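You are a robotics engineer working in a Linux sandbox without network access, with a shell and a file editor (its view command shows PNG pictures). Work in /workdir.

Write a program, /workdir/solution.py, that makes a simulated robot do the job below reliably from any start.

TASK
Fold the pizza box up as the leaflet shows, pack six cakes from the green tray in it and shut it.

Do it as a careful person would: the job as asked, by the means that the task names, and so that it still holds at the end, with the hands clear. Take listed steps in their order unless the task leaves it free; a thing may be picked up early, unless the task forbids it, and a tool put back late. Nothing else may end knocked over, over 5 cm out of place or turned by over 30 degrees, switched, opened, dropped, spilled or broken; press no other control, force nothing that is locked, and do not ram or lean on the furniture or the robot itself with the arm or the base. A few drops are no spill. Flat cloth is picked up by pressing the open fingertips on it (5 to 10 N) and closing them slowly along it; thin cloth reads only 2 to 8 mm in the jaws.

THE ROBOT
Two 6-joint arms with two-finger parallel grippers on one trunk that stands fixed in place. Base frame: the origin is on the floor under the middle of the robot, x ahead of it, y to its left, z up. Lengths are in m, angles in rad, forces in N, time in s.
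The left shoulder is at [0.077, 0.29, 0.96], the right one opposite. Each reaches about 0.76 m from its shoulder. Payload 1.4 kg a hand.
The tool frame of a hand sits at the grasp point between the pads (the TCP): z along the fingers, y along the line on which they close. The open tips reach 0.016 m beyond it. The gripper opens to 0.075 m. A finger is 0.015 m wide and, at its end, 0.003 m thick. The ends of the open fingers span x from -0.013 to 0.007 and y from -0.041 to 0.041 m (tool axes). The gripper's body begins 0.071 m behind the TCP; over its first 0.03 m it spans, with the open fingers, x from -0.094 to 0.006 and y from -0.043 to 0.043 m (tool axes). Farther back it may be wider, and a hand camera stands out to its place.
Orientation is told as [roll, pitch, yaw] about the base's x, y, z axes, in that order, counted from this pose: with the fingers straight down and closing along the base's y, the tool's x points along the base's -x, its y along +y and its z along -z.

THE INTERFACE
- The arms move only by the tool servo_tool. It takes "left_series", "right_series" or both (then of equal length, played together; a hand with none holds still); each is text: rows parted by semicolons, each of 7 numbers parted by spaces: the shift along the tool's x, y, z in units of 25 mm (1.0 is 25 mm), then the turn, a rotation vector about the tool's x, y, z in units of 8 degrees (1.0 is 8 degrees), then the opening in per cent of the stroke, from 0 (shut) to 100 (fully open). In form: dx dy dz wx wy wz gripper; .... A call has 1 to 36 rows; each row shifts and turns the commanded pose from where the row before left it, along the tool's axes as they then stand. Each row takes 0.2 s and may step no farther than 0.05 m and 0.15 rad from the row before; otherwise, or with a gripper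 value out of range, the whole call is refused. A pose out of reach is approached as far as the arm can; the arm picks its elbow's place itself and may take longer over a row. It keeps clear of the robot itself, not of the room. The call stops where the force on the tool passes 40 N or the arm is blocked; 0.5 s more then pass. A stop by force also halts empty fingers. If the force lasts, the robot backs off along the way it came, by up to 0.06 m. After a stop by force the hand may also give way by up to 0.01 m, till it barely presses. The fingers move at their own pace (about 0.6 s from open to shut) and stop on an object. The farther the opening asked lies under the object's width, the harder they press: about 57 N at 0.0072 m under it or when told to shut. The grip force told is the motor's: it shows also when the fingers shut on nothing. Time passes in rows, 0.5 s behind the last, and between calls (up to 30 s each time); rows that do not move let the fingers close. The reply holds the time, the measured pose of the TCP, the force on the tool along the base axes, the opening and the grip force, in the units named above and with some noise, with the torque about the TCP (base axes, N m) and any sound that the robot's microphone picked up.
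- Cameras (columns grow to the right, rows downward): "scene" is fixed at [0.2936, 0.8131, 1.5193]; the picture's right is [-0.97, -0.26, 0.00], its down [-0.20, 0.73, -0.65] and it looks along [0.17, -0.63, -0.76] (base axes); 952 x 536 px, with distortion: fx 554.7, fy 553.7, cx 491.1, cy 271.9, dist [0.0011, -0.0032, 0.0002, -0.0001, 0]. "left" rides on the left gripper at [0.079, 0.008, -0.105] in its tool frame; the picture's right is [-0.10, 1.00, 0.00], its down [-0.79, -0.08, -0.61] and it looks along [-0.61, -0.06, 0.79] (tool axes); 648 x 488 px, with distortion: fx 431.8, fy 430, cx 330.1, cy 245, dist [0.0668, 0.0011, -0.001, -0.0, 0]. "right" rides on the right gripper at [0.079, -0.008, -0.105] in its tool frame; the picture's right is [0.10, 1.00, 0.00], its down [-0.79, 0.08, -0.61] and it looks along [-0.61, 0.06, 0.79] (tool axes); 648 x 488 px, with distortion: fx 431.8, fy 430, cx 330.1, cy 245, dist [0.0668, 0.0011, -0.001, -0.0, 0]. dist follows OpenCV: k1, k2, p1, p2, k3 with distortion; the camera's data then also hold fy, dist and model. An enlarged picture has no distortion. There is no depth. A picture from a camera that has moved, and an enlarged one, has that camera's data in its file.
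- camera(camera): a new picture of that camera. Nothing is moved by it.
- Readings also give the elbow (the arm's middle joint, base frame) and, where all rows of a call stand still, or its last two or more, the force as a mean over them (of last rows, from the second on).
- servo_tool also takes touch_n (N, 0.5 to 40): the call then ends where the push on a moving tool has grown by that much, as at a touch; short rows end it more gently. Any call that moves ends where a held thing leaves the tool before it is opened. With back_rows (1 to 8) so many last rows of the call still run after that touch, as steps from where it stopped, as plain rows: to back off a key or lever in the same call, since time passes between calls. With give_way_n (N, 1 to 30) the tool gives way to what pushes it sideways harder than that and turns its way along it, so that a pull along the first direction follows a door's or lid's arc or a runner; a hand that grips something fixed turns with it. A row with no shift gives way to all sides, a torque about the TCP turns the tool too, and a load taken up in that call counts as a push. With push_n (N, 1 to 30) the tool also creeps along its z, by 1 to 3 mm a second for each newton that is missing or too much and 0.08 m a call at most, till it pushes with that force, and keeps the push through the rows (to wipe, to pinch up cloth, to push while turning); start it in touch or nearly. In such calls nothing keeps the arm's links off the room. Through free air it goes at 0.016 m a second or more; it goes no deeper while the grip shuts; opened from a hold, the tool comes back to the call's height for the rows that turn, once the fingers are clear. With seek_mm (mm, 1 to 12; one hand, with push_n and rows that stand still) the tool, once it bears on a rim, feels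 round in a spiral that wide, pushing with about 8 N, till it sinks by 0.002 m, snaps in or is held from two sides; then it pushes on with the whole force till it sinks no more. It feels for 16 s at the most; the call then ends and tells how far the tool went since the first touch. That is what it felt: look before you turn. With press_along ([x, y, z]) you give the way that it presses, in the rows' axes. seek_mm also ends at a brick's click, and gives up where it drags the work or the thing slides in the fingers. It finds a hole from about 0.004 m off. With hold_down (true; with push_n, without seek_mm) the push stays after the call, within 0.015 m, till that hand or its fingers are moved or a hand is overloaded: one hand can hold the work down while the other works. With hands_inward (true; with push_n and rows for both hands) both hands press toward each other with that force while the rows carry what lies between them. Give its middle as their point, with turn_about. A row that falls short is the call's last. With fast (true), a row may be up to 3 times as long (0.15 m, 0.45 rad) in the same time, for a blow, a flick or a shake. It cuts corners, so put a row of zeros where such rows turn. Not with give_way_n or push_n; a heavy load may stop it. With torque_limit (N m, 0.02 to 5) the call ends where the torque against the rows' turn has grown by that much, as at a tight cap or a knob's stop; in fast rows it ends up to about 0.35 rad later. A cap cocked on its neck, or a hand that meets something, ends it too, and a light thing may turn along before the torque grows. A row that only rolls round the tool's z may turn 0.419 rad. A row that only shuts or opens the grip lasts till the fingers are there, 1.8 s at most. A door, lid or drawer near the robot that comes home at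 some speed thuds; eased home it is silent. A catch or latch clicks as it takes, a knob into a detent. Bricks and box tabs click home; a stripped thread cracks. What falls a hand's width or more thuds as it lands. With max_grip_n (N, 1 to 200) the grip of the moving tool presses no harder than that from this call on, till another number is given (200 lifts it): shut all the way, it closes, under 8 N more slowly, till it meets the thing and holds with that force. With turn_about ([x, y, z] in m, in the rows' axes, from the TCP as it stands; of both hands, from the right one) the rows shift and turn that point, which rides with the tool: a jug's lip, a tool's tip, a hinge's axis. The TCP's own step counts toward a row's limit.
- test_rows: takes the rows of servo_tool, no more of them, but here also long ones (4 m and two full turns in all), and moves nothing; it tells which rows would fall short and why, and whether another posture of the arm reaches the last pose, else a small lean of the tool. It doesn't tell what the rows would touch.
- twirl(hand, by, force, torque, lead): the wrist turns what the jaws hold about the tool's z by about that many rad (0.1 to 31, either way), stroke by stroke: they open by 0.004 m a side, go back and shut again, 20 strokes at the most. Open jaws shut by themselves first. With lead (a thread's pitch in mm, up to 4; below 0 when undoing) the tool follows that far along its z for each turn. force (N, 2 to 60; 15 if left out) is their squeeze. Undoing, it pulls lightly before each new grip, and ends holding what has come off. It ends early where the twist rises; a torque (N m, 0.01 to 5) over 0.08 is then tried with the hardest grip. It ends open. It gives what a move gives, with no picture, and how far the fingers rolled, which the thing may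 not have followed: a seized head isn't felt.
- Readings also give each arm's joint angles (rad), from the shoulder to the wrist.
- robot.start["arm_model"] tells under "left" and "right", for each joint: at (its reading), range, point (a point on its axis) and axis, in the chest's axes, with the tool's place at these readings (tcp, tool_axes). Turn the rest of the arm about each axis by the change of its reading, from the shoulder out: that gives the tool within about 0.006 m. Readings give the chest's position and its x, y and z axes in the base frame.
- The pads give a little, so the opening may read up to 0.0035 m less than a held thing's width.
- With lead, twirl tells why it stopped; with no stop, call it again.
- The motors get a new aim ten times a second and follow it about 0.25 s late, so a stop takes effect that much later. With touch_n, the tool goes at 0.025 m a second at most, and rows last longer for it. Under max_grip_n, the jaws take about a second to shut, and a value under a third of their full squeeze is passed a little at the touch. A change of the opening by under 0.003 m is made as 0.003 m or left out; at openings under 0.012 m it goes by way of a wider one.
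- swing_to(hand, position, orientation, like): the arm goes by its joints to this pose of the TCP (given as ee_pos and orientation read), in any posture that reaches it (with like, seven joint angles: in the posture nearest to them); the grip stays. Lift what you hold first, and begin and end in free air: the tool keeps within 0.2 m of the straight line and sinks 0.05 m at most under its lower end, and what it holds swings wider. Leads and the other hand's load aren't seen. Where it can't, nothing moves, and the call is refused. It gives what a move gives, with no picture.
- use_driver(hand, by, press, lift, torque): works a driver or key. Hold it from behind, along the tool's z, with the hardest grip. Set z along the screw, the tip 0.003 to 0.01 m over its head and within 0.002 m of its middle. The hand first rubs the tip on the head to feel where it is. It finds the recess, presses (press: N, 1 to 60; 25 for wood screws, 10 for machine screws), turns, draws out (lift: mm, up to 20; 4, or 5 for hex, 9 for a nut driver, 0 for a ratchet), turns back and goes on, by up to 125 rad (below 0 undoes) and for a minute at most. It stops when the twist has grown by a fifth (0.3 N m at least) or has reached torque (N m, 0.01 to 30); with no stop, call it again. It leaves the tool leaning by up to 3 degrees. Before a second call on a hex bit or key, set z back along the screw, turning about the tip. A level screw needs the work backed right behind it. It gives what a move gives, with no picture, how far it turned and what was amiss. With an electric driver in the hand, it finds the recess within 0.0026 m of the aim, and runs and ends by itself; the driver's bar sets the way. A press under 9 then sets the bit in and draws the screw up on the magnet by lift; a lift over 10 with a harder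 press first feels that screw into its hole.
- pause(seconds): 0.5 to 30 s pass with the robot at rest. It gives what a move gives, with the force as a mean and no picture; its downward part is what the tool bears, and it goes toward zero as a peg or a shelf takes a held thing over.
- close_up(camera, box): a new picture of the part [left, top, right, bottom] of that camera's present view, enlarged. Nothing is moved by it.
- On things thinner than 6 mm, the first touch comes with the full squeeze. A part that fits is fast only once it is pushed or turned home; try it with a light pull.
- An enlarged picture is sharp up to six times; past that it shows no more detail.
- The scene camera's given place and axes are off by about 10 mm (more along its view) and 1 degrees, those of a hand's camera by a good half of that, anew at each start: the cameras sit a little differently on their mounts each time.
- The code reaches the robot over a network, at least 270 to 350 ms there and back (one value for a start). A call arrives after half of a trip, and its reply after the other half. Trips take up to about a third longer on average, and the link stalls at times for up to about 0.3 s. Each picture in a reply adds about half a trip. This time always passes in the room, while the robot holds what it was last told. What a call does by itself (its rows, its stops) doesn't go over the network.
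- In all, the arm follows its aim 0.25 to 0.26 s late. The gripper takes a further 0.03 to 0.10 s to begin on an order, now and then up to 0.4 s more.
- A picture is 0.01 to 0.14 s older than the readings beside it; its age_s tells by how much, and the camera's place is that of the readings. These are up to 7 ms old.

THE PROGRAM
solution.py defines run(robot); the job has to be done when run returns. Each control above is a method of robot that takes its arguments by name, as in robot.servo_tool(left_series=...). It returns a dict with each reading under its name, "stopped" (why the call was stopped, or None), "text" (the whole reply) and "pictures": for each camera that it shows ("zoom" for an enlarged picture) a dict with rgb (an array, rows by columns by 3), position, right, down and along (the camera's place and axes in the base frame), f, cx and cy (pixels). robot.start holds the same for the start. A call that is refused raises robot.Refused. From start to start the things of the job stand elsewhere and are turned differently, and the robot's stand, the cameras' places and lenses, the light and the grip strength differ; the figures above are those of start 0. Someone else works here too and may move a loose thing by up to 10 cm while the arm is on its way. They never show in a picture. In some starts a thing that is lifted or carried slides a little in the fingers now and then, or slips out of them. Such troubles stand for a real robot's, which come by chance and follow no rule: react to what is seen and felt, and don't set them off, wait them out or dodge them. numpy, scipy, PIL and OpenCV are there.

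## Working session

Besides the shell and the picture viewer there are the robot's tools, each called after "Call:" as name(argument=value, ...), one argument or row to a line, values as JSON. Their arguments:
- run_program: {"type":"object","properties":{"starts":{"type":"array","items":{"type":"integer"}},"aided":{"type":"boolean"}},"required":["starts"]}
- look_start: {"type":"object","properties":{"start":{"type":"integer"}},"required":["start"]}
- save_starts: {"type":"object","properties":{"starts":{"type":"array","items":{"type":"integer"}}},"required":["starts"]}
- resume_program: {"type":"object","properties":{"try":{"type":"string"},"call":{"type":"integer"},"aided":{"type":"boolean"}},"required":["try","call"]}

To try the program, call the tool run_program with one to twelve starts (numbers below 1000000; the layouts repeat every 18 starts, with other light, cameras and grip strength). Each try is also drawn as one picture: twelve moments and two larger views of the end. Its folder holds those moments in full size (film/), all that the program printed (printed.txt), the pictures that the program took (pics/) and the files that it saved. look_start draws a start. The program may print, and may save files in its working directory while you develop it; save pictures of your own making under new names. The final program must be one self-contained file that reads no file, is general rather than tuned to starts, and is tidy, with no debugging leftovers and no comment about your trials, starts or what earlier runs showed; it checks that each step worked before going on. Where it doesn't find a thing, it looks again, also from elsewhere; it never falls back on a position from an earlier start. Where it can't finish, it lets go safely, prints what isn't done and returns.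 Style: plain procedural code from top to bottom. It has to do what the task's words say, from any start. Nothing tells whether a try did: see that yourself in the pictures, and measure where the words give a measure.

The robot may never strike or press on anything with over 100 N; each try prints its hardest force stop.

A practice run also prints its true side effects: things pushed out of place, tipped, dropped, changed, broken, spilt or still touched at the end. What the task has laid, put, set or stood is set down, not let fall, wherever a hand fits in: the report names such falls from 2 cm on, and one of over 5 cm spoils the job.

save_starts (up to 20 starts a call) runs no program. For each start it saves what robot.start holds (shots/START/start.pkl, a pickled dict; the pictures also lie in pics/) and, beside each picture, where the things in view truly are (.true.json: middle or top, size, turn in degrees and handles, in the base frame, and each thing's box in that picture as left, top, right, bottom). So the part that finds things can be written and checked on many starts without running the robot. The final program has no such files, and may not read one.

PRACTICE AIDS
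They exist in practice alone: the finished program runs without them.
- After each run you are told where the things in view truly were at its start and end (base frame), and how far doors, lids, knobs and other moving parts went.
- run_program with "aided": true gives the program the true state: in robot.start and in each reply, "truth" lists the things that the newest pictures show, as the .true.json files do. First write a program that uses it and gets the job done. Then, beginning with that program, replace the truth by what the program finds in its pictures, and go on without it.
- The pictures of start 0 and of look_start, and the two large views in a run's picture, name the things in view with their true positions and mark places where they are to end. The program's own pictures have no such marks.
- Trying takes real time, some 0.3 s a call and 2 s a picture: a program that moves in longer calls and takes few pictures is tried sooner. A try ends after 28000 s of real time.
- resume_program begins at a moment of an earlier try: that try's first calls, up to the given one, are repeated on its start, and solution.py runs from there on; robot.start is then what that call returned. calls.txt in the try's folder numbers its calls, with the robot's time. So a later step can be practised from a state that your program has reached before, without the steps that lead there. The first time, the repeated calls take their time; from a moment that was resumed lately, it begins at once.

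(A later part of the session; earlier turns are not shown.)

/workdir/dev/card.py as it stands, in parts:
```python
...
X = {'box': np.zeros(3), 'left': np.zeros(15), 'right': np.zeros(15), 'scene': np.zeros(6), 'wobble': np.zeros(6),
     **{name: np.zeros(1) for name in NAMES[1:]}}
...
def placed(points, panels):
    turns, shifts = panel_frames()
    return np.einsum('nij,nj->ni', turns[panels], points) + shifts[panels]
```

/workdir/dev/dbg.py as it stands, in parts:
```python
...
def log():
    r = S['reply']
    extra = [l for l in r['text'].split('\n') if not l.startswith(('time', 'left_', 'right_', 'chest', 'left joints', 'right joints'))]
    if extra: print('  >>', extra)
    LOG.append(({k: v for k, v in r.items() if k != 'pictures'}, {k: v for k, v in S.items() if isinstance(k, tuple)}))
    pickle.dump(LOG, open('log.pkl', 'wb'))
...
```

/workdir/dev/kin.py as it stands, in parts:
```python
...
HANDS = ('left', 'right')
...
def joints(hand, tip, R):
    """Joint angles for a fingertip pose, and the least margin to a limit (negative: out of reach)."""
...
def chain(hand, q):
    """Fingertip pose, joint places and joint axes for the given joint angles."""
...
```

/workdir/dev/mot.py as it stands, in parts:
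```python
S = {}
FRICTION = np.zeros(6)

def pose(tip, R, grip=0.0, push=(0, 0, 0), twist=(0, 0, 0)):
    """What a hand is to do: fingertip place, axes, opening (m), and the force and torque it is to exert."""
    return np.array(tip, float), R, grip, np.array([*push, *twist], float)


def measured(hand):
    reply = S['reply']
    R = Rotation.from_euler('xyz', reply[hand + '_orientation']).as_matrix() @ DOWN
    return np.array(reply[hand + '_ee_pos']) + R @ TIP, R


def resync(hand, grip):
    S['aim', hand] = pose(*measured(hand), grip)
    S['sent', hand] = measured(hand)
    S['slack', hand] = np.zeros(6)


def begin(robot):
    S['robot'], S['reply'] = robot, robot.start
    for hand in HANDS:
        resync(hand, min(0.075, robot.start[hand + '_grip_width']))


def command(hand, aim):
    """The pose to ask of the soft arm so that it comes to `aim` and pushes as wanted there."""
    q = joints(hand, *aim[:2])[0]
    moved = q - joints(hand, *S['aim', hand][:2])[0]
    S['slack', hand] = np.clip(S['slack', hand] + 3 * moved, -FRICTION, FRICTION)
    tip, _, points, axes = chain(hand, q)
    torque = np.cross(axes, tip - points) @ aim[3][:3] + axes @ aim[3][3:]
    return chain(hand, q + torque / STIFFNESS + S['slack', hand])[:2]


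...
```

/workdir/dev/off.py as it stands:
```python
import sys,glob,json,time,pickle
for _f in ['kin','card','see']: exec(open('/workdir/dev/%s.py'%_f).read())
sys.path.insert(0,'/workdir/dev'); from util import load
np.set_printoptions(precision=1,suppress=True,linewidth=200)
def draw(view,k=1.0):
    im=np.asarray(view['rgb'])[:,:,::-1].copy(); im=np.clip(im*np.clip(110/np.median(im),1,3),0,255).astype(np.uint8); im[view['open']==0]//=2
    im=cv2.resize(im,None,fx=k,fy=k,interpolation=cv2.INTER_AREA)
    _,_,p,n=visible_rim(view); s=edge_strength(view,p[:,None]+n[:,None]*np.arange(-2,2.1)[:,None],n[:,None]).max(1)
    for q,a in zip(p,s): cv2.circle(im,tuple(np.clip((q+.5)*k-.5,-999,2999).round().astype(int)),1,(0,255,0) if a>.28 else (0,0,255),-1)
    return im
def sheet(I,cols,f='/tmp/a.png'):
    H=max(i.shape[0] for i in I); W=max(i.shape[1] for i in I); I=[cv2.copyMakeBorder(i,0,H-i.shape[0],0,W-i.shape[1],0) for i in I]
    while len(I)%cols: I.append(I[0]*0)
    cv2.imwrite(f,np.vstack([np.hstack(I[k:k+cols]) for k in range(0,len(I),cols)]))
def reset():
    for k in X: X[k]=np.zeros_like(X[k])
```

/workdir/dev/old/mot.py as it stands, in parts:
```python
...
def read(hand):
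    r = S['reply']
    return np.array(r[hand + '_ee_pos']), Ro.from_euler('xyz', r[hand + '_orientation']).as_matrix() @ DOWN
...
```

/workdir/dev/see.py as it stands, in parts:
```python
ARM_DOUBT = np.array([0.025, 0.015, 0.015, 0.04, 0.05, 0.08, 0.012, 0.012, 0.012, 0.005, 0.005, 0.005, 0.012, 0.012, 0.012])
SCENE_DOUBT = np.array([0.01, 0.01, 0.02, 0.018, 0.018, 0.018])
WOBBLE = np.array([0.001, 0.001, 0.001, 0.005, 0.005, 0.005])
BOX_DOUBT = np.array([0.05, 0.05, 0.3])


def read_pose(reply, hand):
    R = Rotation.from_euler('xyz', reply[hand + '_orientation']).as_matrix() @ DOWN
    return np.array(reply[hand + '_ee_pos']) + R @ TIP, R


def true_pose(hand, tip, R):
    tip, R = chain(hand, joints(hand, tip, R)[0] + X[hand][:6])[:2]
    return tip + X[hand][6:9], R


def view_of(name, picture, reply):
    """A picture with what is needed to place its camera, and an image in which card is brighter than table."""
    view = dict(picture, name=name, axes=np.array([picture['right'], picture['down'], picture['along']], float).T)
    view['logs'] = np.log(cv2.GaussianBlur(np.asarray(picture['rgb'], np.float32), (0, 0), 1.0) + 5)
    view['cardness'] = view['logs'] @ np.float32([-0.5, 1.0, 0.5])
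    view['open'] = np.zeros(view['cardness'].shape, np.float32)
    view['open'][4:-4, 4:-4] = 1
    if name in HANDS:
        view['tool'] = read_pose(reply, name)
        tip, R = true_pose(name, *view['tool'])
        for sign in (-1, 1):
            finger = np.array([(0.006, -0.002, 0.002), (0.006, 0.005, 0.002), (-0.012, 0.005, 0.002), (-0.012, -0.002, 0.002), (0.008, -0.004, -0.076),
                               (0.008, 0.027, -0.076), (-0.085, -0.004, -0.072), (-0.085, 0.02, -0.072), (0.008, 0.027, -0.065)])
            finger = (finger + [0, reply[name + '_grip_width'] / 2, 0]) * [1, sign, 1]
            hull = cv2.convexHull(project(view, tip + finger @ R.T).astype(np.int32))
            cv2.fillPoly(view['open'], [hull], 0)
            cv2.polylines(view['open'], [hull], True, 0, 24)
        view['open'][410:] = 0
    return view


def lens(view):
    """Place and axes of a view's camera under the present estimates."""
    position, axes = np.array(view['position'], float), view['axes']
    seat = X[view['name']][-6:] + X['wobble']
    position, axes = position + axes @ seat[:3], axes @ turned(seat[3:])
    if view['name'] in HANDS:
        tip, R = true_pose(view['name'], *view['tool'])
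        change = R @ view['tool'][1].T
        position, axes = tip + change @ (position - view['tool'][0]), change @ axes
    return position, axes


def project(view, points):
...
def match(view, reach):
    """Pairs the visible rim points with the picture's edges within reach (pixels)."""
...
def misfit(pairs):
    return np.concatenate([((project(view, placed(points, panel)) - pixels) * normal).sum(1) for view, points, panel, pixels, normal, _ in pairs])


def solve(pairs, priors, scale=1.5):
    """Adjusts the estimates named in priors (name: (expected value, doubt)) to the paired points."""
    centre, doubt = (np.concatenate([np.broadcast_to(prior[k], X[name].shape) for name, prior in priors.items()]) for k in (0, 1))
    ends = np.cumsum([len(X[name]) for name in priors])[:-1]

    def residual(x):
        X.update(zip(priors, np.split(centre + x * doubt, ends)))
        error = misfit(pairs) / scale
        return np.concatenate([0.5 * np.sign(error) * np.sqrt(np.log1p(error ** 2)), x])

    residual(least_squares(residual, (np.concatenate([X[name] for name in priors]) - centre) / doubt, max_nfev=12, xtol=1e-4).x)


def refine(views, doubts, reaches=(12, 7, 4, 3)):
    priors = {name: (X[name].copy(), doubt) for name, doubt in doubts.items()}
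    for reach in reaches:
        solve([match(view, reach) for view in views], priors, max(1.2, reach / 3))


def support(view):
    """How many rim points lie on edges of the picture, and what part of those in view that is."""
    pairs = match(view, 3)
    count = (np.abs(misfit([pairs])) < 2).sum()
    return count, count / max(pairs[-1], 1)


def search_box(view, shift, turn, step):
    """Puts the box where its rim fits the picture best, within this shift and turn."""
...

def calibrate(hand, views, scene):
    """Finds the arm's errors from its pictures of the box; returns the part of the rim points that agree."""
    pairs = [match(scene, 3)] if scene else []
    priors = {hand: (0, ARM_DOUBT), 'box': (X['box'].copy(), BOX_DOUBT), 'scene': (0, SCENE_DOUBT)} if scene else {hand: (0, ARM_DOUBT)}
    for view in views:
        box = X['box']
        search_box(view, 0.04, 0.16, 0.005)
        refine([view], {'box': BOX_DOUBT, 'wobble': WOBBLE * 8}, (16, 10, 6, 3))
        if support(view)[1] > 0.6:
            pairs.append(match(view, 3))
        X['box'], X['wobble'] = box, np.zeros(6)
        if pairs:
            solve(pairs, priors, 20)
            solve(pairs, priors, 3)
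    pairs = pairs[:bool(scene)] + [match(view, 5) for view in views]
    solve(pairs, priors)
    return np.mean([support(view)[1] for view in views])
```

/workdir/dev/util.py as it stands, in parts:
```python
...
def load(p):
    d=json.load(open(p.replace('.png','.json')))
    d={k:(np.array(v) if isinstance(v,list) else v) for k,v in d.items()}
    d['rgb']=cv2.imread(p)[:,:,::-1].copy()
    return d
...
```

View /tmp/a.png

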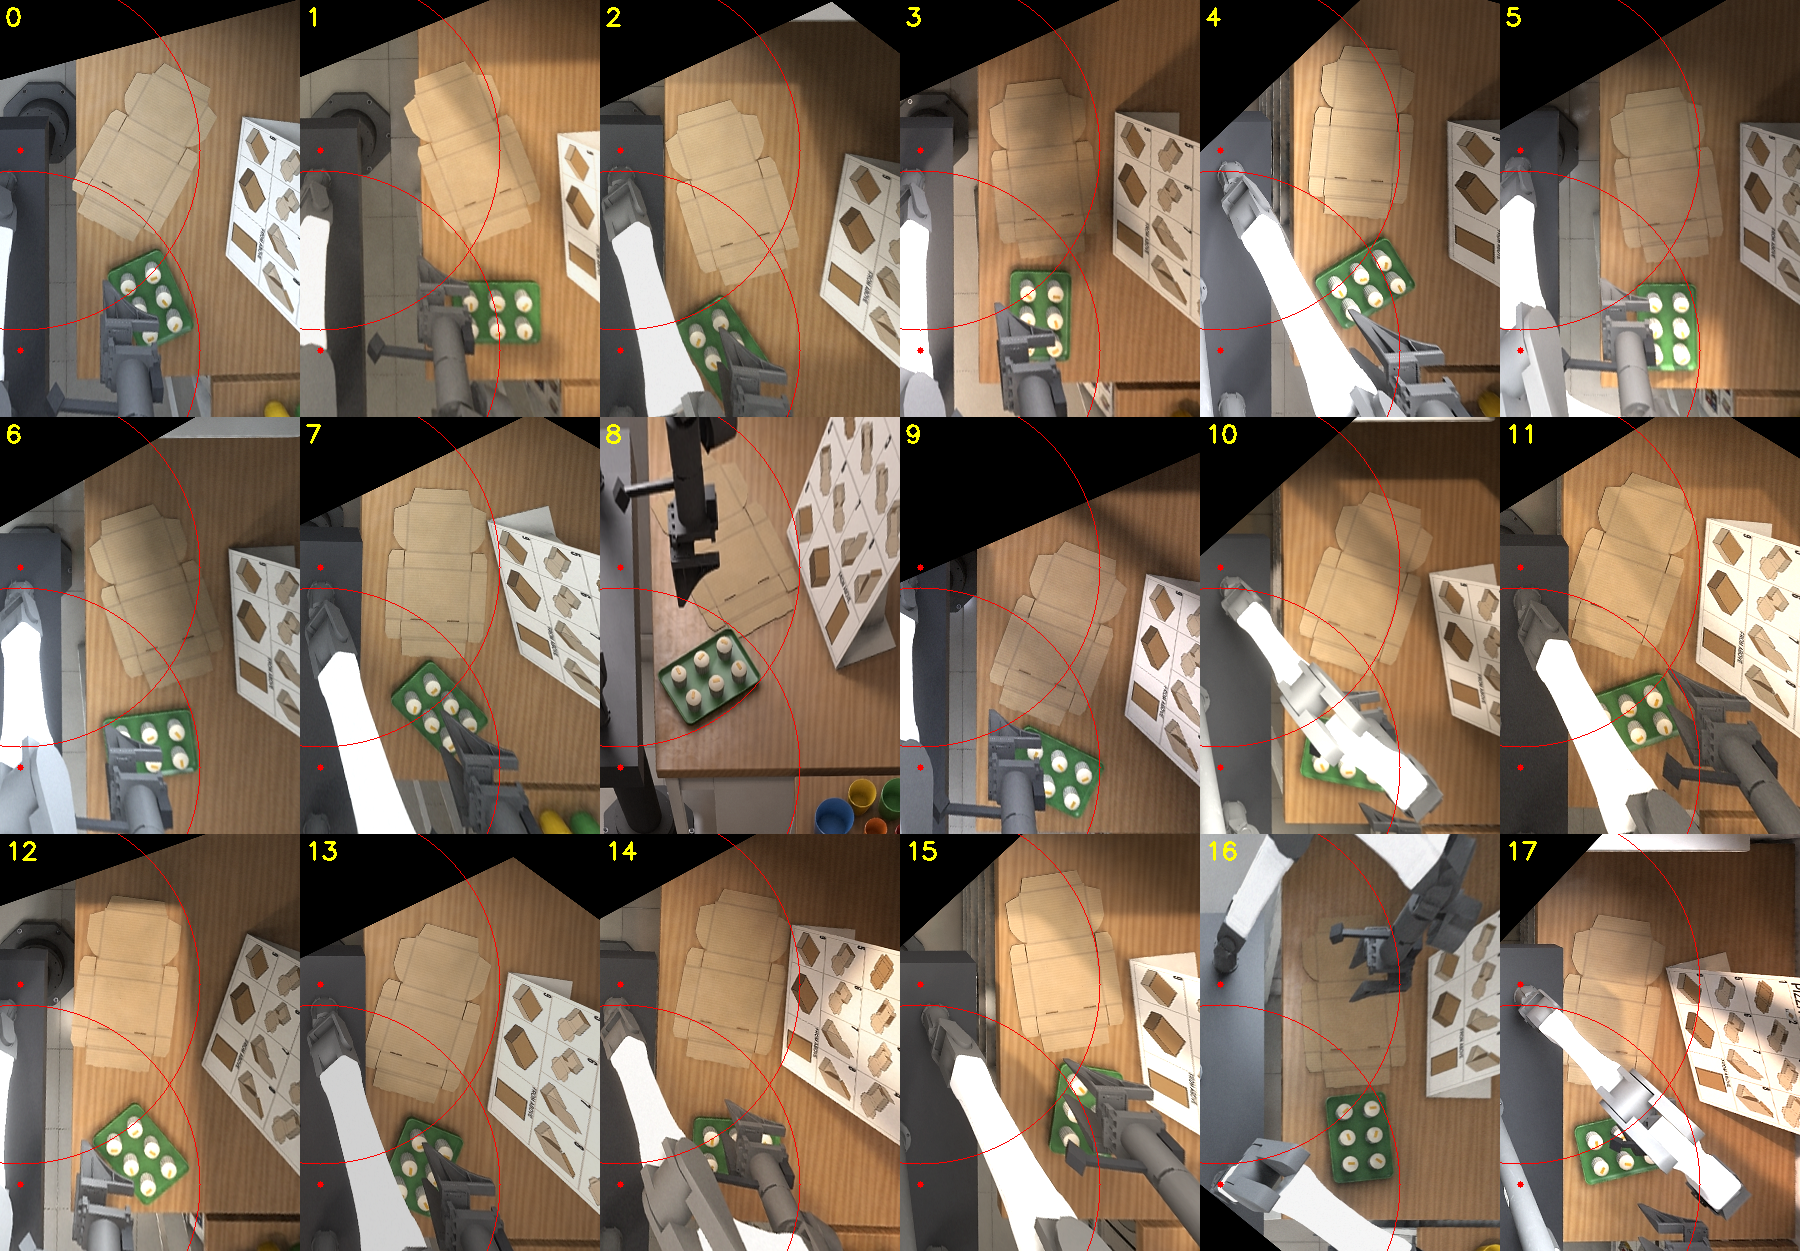

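```bash
cd /workdir; cat > /tmp/t3.py <<'E'
exec(open('/workdir/dev/off.py').read())
I=[]
for s in (3,5,10):
    F=sorted(glob.glob(f'runs/013_start{s}/pics/*_left.png'))
    G=0
    for f in F[2:10:2]:
        im=np.log(cv2.GaussianBlur(load(f)['rgb'].astype(np.float32),(0,0),1)+5)
        g=np.sqrt(sum((d**2).sum(2) for d in np.gradient(im,axis=(0,1)))); G=G+g/(g+0.05)
    G=(G/4*255).astype(np.uint8)
    for x0 in (130,410):
        im=cv2.resize(G[180:320,x0:x0+130],None,fx=4,fy=4,interpolation=cv2.INTER_CUBIC); im=cv2.cvtColor(im,cv2.COLOR_GRAY2BGR)
        for k in range(0,140,20):
            cv2.putText(im,str(180+k),(0,k*4+6),0,.4,(0,255,255),1); cv2.putText(im,str(x0+k),(k*4-8,555),0,.4,(0,255,255),1)
            for j in range(0,140,20): cv2.circle(im,(k*4+2,j*4+2),1,(0,0,255),-1)
        I.append(im)
    c=load(F[2]); print(c['f'],c['fy'],c['cx'],c['cy'])
sheet(I[:4],2)
E
python3 /tmp/t3.py
```

```text
431.8 430.0 330.1 245.0
431.8 430.0 330.1 245.0
431.8 430.0 330.1 245.0
```

View /tmp/a.png

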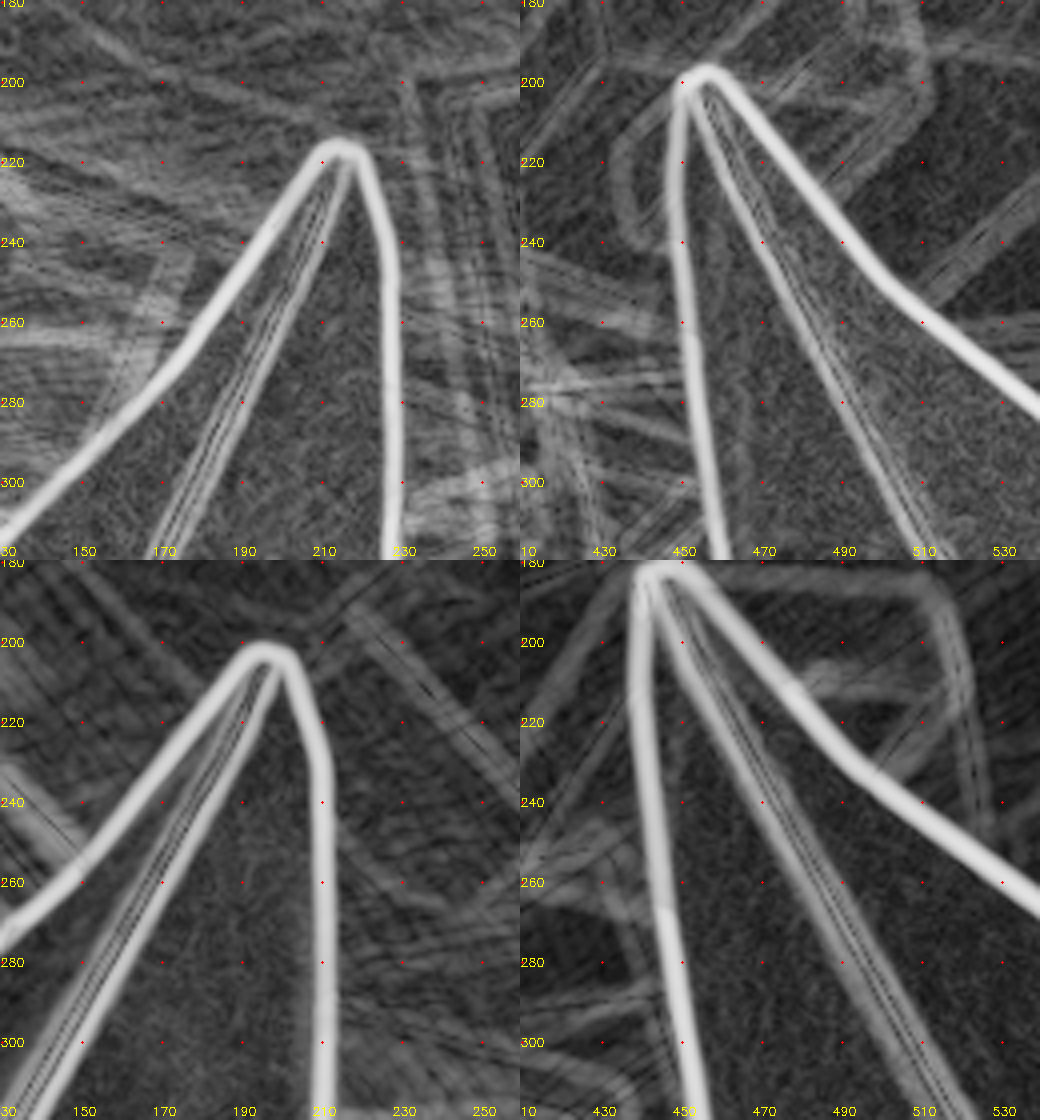

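```bash
cd /workdir; cat > /tmp/t4.py <<'E'
exec(open('/workdir/dev/off.py').read())
OUT=[[(-50,62),(-38,48),(-6,2),(0,0),(6,2),(12,24),(13,64)],[(-4,66),(-8,24),(-6,3),(0,0),(7,3),(45,51),(60,64)]]
def tips(hand,ims):
    G=0
    for im in ims:
        im=np.log(cv2.GaussianBlur(im.astype(np.float32),(0,0),1)+5)
        g=np.sqrt(sum((d**2).sum(2) for d in np.gradient(im,axis=(0,1)))); G=G+g/(g+0.05)
    if hand=='right': G=G[:,::-1]
    out=[]
    for o,(x0,y0) in zip(OUT,[(205,208),(450,188)]):
        T=np.zeros((141,141),np.float32); cv2.polylines(T,[np.int32(o)+70],False,1,2); T-=cv2.GaussianBlur(T,(0,0),3)
        sc=cv2.filter2D(G.astype(np.float32),-1,T)[y0-55:y0+56,x0-55:x0+56]
        y,x=np.unravel_index(sc.argmax(),sc.shape); x+=x0-55; y+=y0-55
        out.append((x if hand=='left' else 647-x,y,sc.max()))
    return np.array(out if hand=='left' else out[::-1])
A={h:[] for h in HANDS}
for s in range(18):
    st=pickle.load(open(f'shots/{s}/start.pkl','rb'))
    for h in HANDS:
        c=st['pictures'][h]; t=tips(h,[c['rgb']]); A[h].append(t[:,:2].ravel())
        tip,R=read_pose(st,h)
        if s<18: print(s,h[0],t.ravel(),np.linalg.norm(t[0,:2]-t[1,:2]).round(1),c['f'],c['cx'],(np.array(c['position'])-tip)@R*1000,st[h+'_grip_width'])
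for h in HANDS: print(np.median(A[h],0),np.mean(A[h],0),np.std(A[h],0))
for h in HANDS:
    c=st['pictures'][h]; v=view_of(h,c,st); tip,R=read_pose(st,h)
    for x in (0,0.002,0.004,0.006): print(h,x,project(v,tip+np.array([[x,-.039,0],[x,.039,0]])@R.T).ravel())
E
python3 /tmp/t4.py
```

```text
0 l [203.  202.   79.1 445.  182.  105.8] 242.8 431.8 330.1 [  79.8    7.8 -120.4] 0.0751
0 r [208.  193.   69.3 453.  216.   75.1] 246.1 431.8 330.1 [  78.6   -7.5 -120.2] 0.0751
1 l [235.  215.   96.4 480.  185.   75.3] 246.8 431.8 330.1 [  78.8    7.2 -120.6] 0.0752
1 r [212.  197.  112.9 450.  216.   97.5] 238.8 431.8 330.1 [  79.9   -8.  -120.1] 0.0752
2 l [205.  203.  112.6 438.  181.  107.4] 234.0 431.8 330.1 [  79.4    7.2 -120.2] 0.075
2 r [232.  182.   85.1 481.  196.   67.1] 249.4 431.8 330.1 [  79.5   -7.1 -120.6] 0.075
3 l [215.  218.   90.1 456.  199.  114.9] 241.7 431.8 330.1 [  79.7    7.2 -120.5] 0.075
3 r [209.  206.  108.8 459.  224.   80.2] 250.6 431.8 330.1 [  79.8   -7.1 -120.4] 0.075
4 l [214.  199.   79.1 446.  176.   90.2] 233.1 431.8 330.1 [  78.4    7.7 -120.3] 0.0751
4 r [187.  189.   54.  442.  192.   97.6] 255.0 431.8 330.1 [  79.4   -8.3 -120.2] 0.0751
5 l [196.  200.   56.5 447.  180.   93.2] 251.8 431.8 330.1 [  79.2    8.2 -120.4] 0.075
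5 r [176.  177.   51.5 426.  208.   86.1] 251.9 431.8 330.1 [  78.9   -8.1 -120.4] 0.075
6 l [217.  188.   74.7 464.  161.   71.9] 248.5 431.8 330.1 [  79.6    7.3 -119.7] 0.075
6 r [206.  196.  101.9 441.  218.   90.6] 236.0 431.8 330.1 [  79.8   -7.9 -120.4] 0.075
7 l [205.  187.   72.6 459.  164.   77.5] 255.0 431.8 330.1 [  79.3    8.2 -120.4] 0.0749
7 r [208.  173.   86.5 457.  195.   69. ] 250.0 431.8 330.1 [  78.7   -7.9 -120.7] 0.0749
8 l [198.  204.   67.7 455.  183.  131.4] 257.9 431.8 330.1 [  80.2    7.9 -120. ] 0.0749
8 r [214.  197.  102.8 449.  216.  102.1] 235.8 431.8 330.1 [  78.6   -7.4 -120.4] 0.0749
9 l [211.  207.  115.9 452.  190.  120.4] 241.6 431.8 330.1 [  79.     8.6 -120.5] 0.075
9 r [217.  180.   65.7 437.  201.   66.9] 221.0 431.8 330.1 [  77.9   -7.7 -119.5] 0.075
10 l [202.  195.   84.7 457.  171.   76.6] 256.1 431.8 330.1 [  79.7    7.7 -120.5] 0.0751
10 r [209.  196.   81.4 462.  217.  103.1] 253.9 431.8 330.1 [  78.5   -7.3 -120.3] 0.0751
11 l [201.  211.   85.5 460.  189.   94.8] 259.9 431.8 330.1 [  78.7    7.2 -120. ] 0.075
11 r [203.  182.   88.8 446.  204.   92.5] 244.0 431.8 330.1 [  80.    -8.2 -120.1] 0.075
12 l [214.  218.   69.7 477.  196.   98.4] 263.9 431.8 330.1 [  78.5    8.3 -120.3] 0.075
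12 r [182.  209.   95.9 430.  240.   87.3] 249.9 431.8 330.1 [  79.    -8.4 -119.9] 0.075
13 l [219.  229.   94.7 446.  206.  106.4] 228.2 431.8 330.1 [  79.3    8.2 -120.4] 0.075
13 r [199.  174.   67.5 455.  202.   66.1] 257.5 431.8 330.1 [  79.1   -7.6 -120.2] 0.075
14 l [210.  208.  100.9 456.  186.  101.8] 247.0 431.8 330.1 [  79.2    8.4 -120.3] 0.075
14 r [201.  189.   93.9 438.  212.   94.3] 238.1 431.8 330.1 [  78.4   -8.  -120.4] 0.075
15 l [199.  218.   77.9 460.  197.  112. ] 261.8 431.8 330.1 [  79.6    8.3 -120.2] 0.075
15 r [209.  204.   86.4 452.  222.  102.4] 243.7 431.8 330.1 [  78.8   -7.9 -120.3] 0.075
16 l [209.  218.  110.2 441.  204.  102.7] 232.4 431.8 330.1 [  79.4    7.3 -120.4] 0.075
16 r [194.  182.   64.5 431.  208.   75.8] 238.4 431.8 330.1 [  79.4   -7.6 -120.5] 0.075
17 l [204.  211.   81.9 433.  201.  106.1] 229.2 431.8 330.1 [  78.9    8.1 -120.4] 0.075
17 r [200.  163.   50.9 440.  185.   97.9] 241.0 431.8 330.1 [  79.    -8.1 -120.4] 0.075
[207.  207.5 455.5 185.5] [208.7 207.3 454.  186.2] [ 9.2 10.9 11.9 12.7]
[207.  189.  447.5 210. ] [203.7 188.3 447.2 209.6] [12.8 12.2 13.  13. ]
left 0 [213.5 221.7 447.9 202.4]
left 0.002 [211.9 216.8 448.3 197.1]
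left 0.004 [210.2 211.9 448.8 191.8]
left 0.006 [208.6 206.8 449.3 186.4]
right 0 [212.1 202.6 446.4 221.5]
right 0.002 [211.6 197.4 448.  216.6]
right 0.004 [211.1 192.  449.6 211.6]
right 0.006 [210.7 186.6 451.2 206.5]
```

```bash
cd /workdir; cat runs/013_start3/pics/038_zoom.json; echo; cat runs/013_start3/pics/000_scene.json; python3 -c "
import cv2;print(cv2.imread('runs/013_start3/pics/038_zoom.png').shape,cv2.imread('runs/013_start3/pics/060_zoom.png').shape)"; cat dev/old/mot.py | tail -40; python3 -c "
import json;T=json.load(open('shots/3/pics/000_scene.true.json'));T=T if isinstance(T,list) else T['things']
for t in T[:4]: print(t)"
```

```text
{"position": [0.1859, 0.7472, 1.5223], "right": [-0.9086, -0.4176, 0.0], "down": [-0.3099, 0.6743, -0.6703], "along": [0.2799, -0.6091, -0.7421], "f": 1024.2, "cx": 488.5, "cy": 149.6, "age_s": 0.093}
{"position": [0.1859, 0.7472, 1.5223], "right": [-0.9086, -0.4176, 0.0], "down": [-0.3099, 0.6743, -0.6703], "along": [0.2799, -0.6091, -0.7421], "f": 493.2, "cx": 491.1, "cy": 271.9, "fy": 492.3, "dist": [0.0011, -0.0032, 0.0002, -0.0001, 0], "model": "radial", "age_s": 0.086}(537, 952, 3) (537, 952, 3)
    S['reply'] = robot.start
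    for h in HANDS:
        S[h] = (*read(h), min(100.0, robot.start[h + '_grip_width'] / 0.00075))
def between(a, b, step=0.03, turn=0.12, least=1):
    w = Ro.from_matrix(a[1].T @ b[1]).as_rotvec()
    n = int(max(least, np.ceil(np.linalg.norm(b[0] - a[0]) / step), np.ceil(np.linalg.norm(w) / turn)))
    return [(a[0] + (b[0] - a[0]) * k / n, a[1] @ Ro.from_rotvec(w * k / n).as_matrix(), a[2] + (b[2] - a[2]) * k / n) for k in range(1, n + 1)]
def through(hand, poses, step=0.03, turn=0.12):
    out, a = [], S[hand]
    for b in poses:
        out += between(a, b, step, turn)
        a = b
    return out
def play(paths, **options):
    n = max(len(p) for p in paths.values())
    paths = {h: list(p) + [p[-1]] * (n - len(p)) for h, p in paths.items()}
    for h, p in paths.items():
        m = [joints(h, a[0], a[1])[1] for a in p]
        if min(m) < 0.02: print('REACH', h, np.round(min(m), 2), np.argmin(m), n, np.round(joints(h, *p[np.argmin(m)][:2])[0], 2))
    for i in range(0, n, 36):
        series = {}
        for h, path in paths.items():
            rows, a = [], S[h]
            for b in path[i:i + 36]:
                row = [*(a[1].T @ (b[0] - a[0]) / 0.025), *(Ro.from_matrix(a[1].T @ b[1]).as_rotvec(degrees=True) / 8), np.clip(b[2], 0, 100)]
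                rows.append(' '.join('%.5f' % x for x in row))
                a = b
            series[h + '_series'] = ';'.join(rows)
            S[h] = a
        r = S['reply'] = S['robot'].servo_tool(**series, **options)
        log()
        extra = [l for l in r['text'].split('\n') if not l.startswith(('time', 'left_', 'right_', 'chest', 'left joints', 'right joints'))]
        if extra: print('  >>', extra)
        if r['stopped'] or 'commanded pose' in r['text']:
            for h in paths:
                S[h] = (*read(h), S[h][2])
            return False
    return True
def go(hand, *poses, step=0.03, turn=0.12, **options):
    return play({hand: through(hand, poses, step, turn)}, **options)
{'name': 'pizza box', 'centre': [0.435, 0.186, 0.741], 'size': [0.203, 0.163, 0.003], 'yaw': 6.0, 'tilt': 0, 'foot_top_z': [0.74, 0.743], 'box': [434, 263, 557, 349]}
{'name': 'cake', 'centre': [0.452, -0.251, 0.758], 'size': [0.046, 0.046, 0.028], 'yaw': -1.0, 'tilt': 0, 'foot_top_z': [0.744, 0.771], 'box': [552, 166, 571, 181]}
{'name': 'pizza box inside', 'top': [0.435, 0.188, 0.743], 'size': [0.176, 0.126], 'yaw': 6.0}
{'name': 'cake', 'centre': [0.454, -0.173, 0.758], 'size': [0.046, 0.046, 0.028], 'yaw': -1.0, 'tilt': 0, 'foot_top_z': [0.744, 0.771], 'box': [540, 183, 560, 201]}
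```

```bash
cd /workdir; python3 - <<'E'
import re
s=open('dev/see.py').read()
a=s.index('def view_of'); b=s.index('def lens')
s=s[:a]+'''def blot(view, points):
    hull = cv2.convexHull(np.clip(project(view, points), -9999, 9999).astype(np.int32))
    cv2.fillPoly(view['open'], [hull], 0)
    cv2.polylines(view['open'], [hull], True, 0, 16)


def view_of(name, picture, reply):
    """A picture with what is needed to place its camera, an image in which card is brighter than table, and a mask of the robot."""
    view = dict(picture, name=name, axes=np.array([picture['right'], picture['down'], picture['along']], float).T)
    view['logs'] = np.log(cv2.GaussianBlur(np.asarray(picture['rgb'], np.float32), (0, 0), 1.0) + 5)
    view['cardness'] = view['logs'] @ np.float32([-0.5, 1.0, 0.5])
    view['open'] = np.zeros(view['cardness'].shape, np.float32)
    view['open'][4:-4, 4:-4] = 1
    if name in HANDS:
        view['tool'] = read_pose(reply, name)
        view['open'][410:] = 0
    for hand in [name] if name in HANDS else HANDS:
        tip, R = true_pose(hand, *read_pose(reply, hand))
        for sign in (-1, 1):
            blot(view, tip + ((FINGER + [0, reply[hand + '_grip_width'] / 2, 0]) * [1, sign, 1]) @ R.T)
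        if name == 'scene':
            blot(view, tip + (CUBE * [0.1, 0.075, 0.04] + [0, 0, -0.125]) @ R.T)
            points = [*chain(hand, joints(hand, tip, R)[0])[2][1:5], tip + R @ [-0.044, 0, -0.12]]
            for a, b in zip(points, points[1:]):
                blot(view, np.vstack([a + CUBE * 0.037, b + CUBE * 0.037]))
    return view


'''+s[b:]
s=s.replace('''BOX_DOUBT = np.array([0.05, 0.05, 0.3])
''','''BOX_DOUBT = np.array([0.05, 0.05, 0.3])
CUBE = np.array([(x, y, z) for x in (-1, 1) for y in (-1, 1) for z in (-1, 1)])
FINGER = np.array([(0.006, -0.001, 0.001), (0.006, 0.004, 0.001), (-0.012, 0.004, 0.001), (-0.012, -0.001, 0.001), (0.008, -0.003, -0.076),
                   (0.008, 0.027, -0.076), (-0.085, -0.003, -0.072), (-0.085, 0.02, -0.072), (0.008, 0.027, -0.065)])
FINGER_ENDS = np.array([(0.005, -0.0395, 0.0), (0.005, 0.0395, 0.0)])
FINGER_OUTLINES = [[(-50, 62), (-38, 48), (-6, 2), (0, 0), (6, 2), (12, 24), (13, 64)], [(-4, 66), (-8, 24), (-6, 3), (0, 0), (7, 3), (45, 51), (60, 64)]]
''')
s=s.replace('''def solve(pairs, priors, scale=1.5):''','''def solve(pairs, priors, scale=1.5, also=list):''')
s=s.replace('''np.sqrt(np.log1p(error ** 2)), x])''','''np.sqrt(np.log1p(error ** 2)), x, also()])''')
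s=s.replace('''    return np.concatenate([((project(view, placed(points, panel)) - pixels) * normal).sum(1) for view, points, panel, pixels, normal, _ in pairs])''',
'''    return np.concatenate([[]] + [((project(view, placed(points, panel)) - pixels) * normal).sum(1) for view, points, panel, pixels, normal, _ in pairs])''')
a=s.index('def calibrate')
s=s[:a]+'''def finger_pixels(hand, views):
    """Where the ends of the open fingers are in that hand's pictures."""
    slopes = [np.sqrt(sum((d ** 2).sum(2) for d in np.gradient(view['logs'], axis=(0, 1)))) for view in views]
    edges = sum(slope / (slope + 0.05) for slope in slopes).astype(np.float32)
    tip, R = true_pose(hand, *views[0]['tool'])
    sign = 1 if hand == 'left' else -1
    found = []
    for outline, (x, y) in zip(FINGER_OUTLINES[::sign], project(views[0], tip + FINGER_ENDS @ R.T).astype(int)):
        pattern = cv2.polylines(np.zeros((141, 141), np.float32), [np.int32(np.multiply(outline, [sign, 1]) + 70)], False, 1, 2)
        score = cv2.filter2D(edges, -1, pattern - cv2.GaussianBlur(pattern, (0, 0), 3))[y - 60:y + 61, x - 60:x + 61]
        found.append(np.add(cv2.minMaxLoc(score)[3], [x - 60, y - 60]))
    return np.array(found)


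def calibrate(hand, replies, scene):
    """Finds the arm's errors from its pictures of its fingers and the box; returns the part of the rim points that agree."""
    views = [view_of(hand, reply['pictures'][hand], reply) for reply in replies]
    ends = finger_pixels(hand, views)

    def fingers():
        tip, R = true_pose(hand, *views[0]['tool'])
        return (project(views[0], tip + FINGER_ENDS @ R.T) - ends).ravel() / 1.5

    priors = {hand: (0, ARM_DOUBT)}
    solve([], priors, also=fingers)
    views = [view_of(hand, reply['pictures'][hand], reply) for reply in replies]
    pairs = [match(scene, 3)] if scene else []
    if scene:
        priors.update(box=(X['box'].copy(), BOX_DOUBT), scene=(0, SCENE_DOUBT))
    for view in views:
        box = X['box']
        search_box(view, 0.04, 0.16, 0.005)
        refine([view], {'box': BOX_DOUBT, 'wobble': WOBBLE * 8}, (16, 10, 6, 3))
        if support(view)[1] > 0.6:
            pairs.append(match(view, 3))
        X['box'], X['wobble'] = box, np.zeros(6)
        for scale in (20, 3):
            solve(pairs, priors, scale, fingers)
    solve(pairs[:bool(scene)] + [match(view, 5) for view in views], priors, also=fingers)
    return np.mean([support(view)[1] for view in views])
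'''
open('dev/see.py','w').write(s)

s=open('dev/mot.py').read()
s=s.replace("FRICTION = np.zeros(6)","FRICTION = np.array([0.0035, 0.013, 0.011, 0.012, 0.009, 0.008])")
a=s.index('def measured'); b=s.index('def begin')
s=s[:a]+'''def measured(hand):
    return true_pose(hand, *read_pose(S['reply'], hand))


def resync(hand, grip):
    S['aim', hand] = pose(*measured(hand), grip)
    S['sent', hand] = read_pose(S['reply'], hand)
    S['slack', hand] = np.zeros(6)


'''+s[b:]
s=s.replace('''def command(hand, aim):
    """The pose to ask of the soft arm so that it comes to `aim` and pushes as wanted there."""
    q = joints(hand, *aim[:2])[0]
    moved = q - joints(hand, *S['aim', hand][:2])[0]
''','''def readings(hand, aim):
    """The joint readings at which the hand truly is at this pose, and their margin to a limit."""
    q, margin = joints(hand, aim[0] - X[hand][6:9], aim[1])
    q = q - X[hand][:6]
    return q, min(margin + 0.1, joints(hand, *chain(hand, q)[:2])[1])


def command(hand, aim):
    """The pose to ask of the soft arm so that it comes to `aim` and pushes as wanted there."""
    q = readings(hand, aim)[0]
    moved = q - readings(hand, S['aim', hand])[0]
''')
s=s.replace("m = [joints(h, a[0], a[1])[1] for a in p]","m = [readings(h, a)[1] for a in p]")
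open('dev/mot.py','w').write(s)
E
cat > dev/mk.sh <<'E'
#!/bin/bash
cd /workdir; cat dev/kin.py dev/card.py dev/see.py dev/mot.py dev/act.py dev/dbg.py dev/$1 > solution.py; python3 -m py_compile solution.py
E
cat > /tmp/t5.py <<'E'
exec(open('/workdir/dev/off.py').read())
I=[]
for s in (3,5,10):
    reset(); d=f'runs/013_start{s}/'
    L=pickle.load(open(d+'log.pkl','rb')); st=pickle.load(open(f'shots/{s}/start.pkl','rb'))
    sc=view_of('scene',st['pictures']['scene'],st); X['box']=np.array([0.44,0.18,0]); search_box(sc,0.24,0.9,0.008); refine([sc],{'box':BOX_DOUBT,'scene':SCENE_DOUBT},(7,4,3))
    I.append(draw(sc,0.68))
    for h in HANDS:
        reps=[]
        for f in sorted(glob.glob(d+f'pics/*_{h}.png'))[1:10]:
            c=load(f); r=min((l[0] for l in L),key=lambda r:np.linalg.norm(read_pose(r,h)[0]+read_pose(r,h)[1]@[.079,0,-.12]-c['position']))
            if r[h+'_grip_width']>0.07: reps.append(dict(r,pictures={h:c}))
        t=time.time(); q=calibrate(h,reps,sc if h=='left' else None); print(s,h,len(reps),round(q,2),X[h]*1000,X['box']*1000,time.time()-t)
        I.append(draw(view_of(h,reps[0]['pictures'][h],reps[0]),0.75))
sheet(I,3)
E
python3 /tmp/t5.py
```

```text
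3 left 4 0.93 [  1.2  -0.2  -8.5  30.3 -23.2 -61.1   2.7   1.4  -2.7  -0.2  -3.7  -1.5 -13.2  -7.8   0.3] [432.  180.  105.1] 3.4073314666748047
3 right 2 0.96 [-12.4 -10.9  -3.8  -7.7 -17.6 -48.  -11.7   0.3  -9.4  -2.9  -3.8   4.7   6.5   8.9   9. ] [432.  180.  105.1] 1.0493965148925781
5 left 4 0.99 [ -1.6 -14.1   9.3  12.2  16.4 -26.9   3.6   0.6  -3.2   1.6   3.1   3.4   3.2   2.1  -5.2] [491.6 156.8 145.1] 3.1477150917053223
5 right 2 0.87 [ 20.4   4.5   3.7  18.3 -62.5 -74.7   4.4   6.2  -7.1   6.7   0.8   3.5  -8.2  16.  -18.5] [491.6 156.8 145.1] 1.154069423675537
10 left 4 0.94 [   9.1    4.6    6.7   26.9  -34.2 -115.     4.9   -0.     1.9    0.6    6.5    6.3   10.9   -2.2    7.8] [ 454.5  203.5 -336.3] 2.9802005290985107
10 right 2 0.87 [  1.4  -9.8   2.2 -19.8 -23.    9.5 -10.8  -7.1 -11.6  -2.9  -1.    5.5   8.4   4.9   1.1] [ 454.5  203.5 -336.3] 1.106400489807129
```

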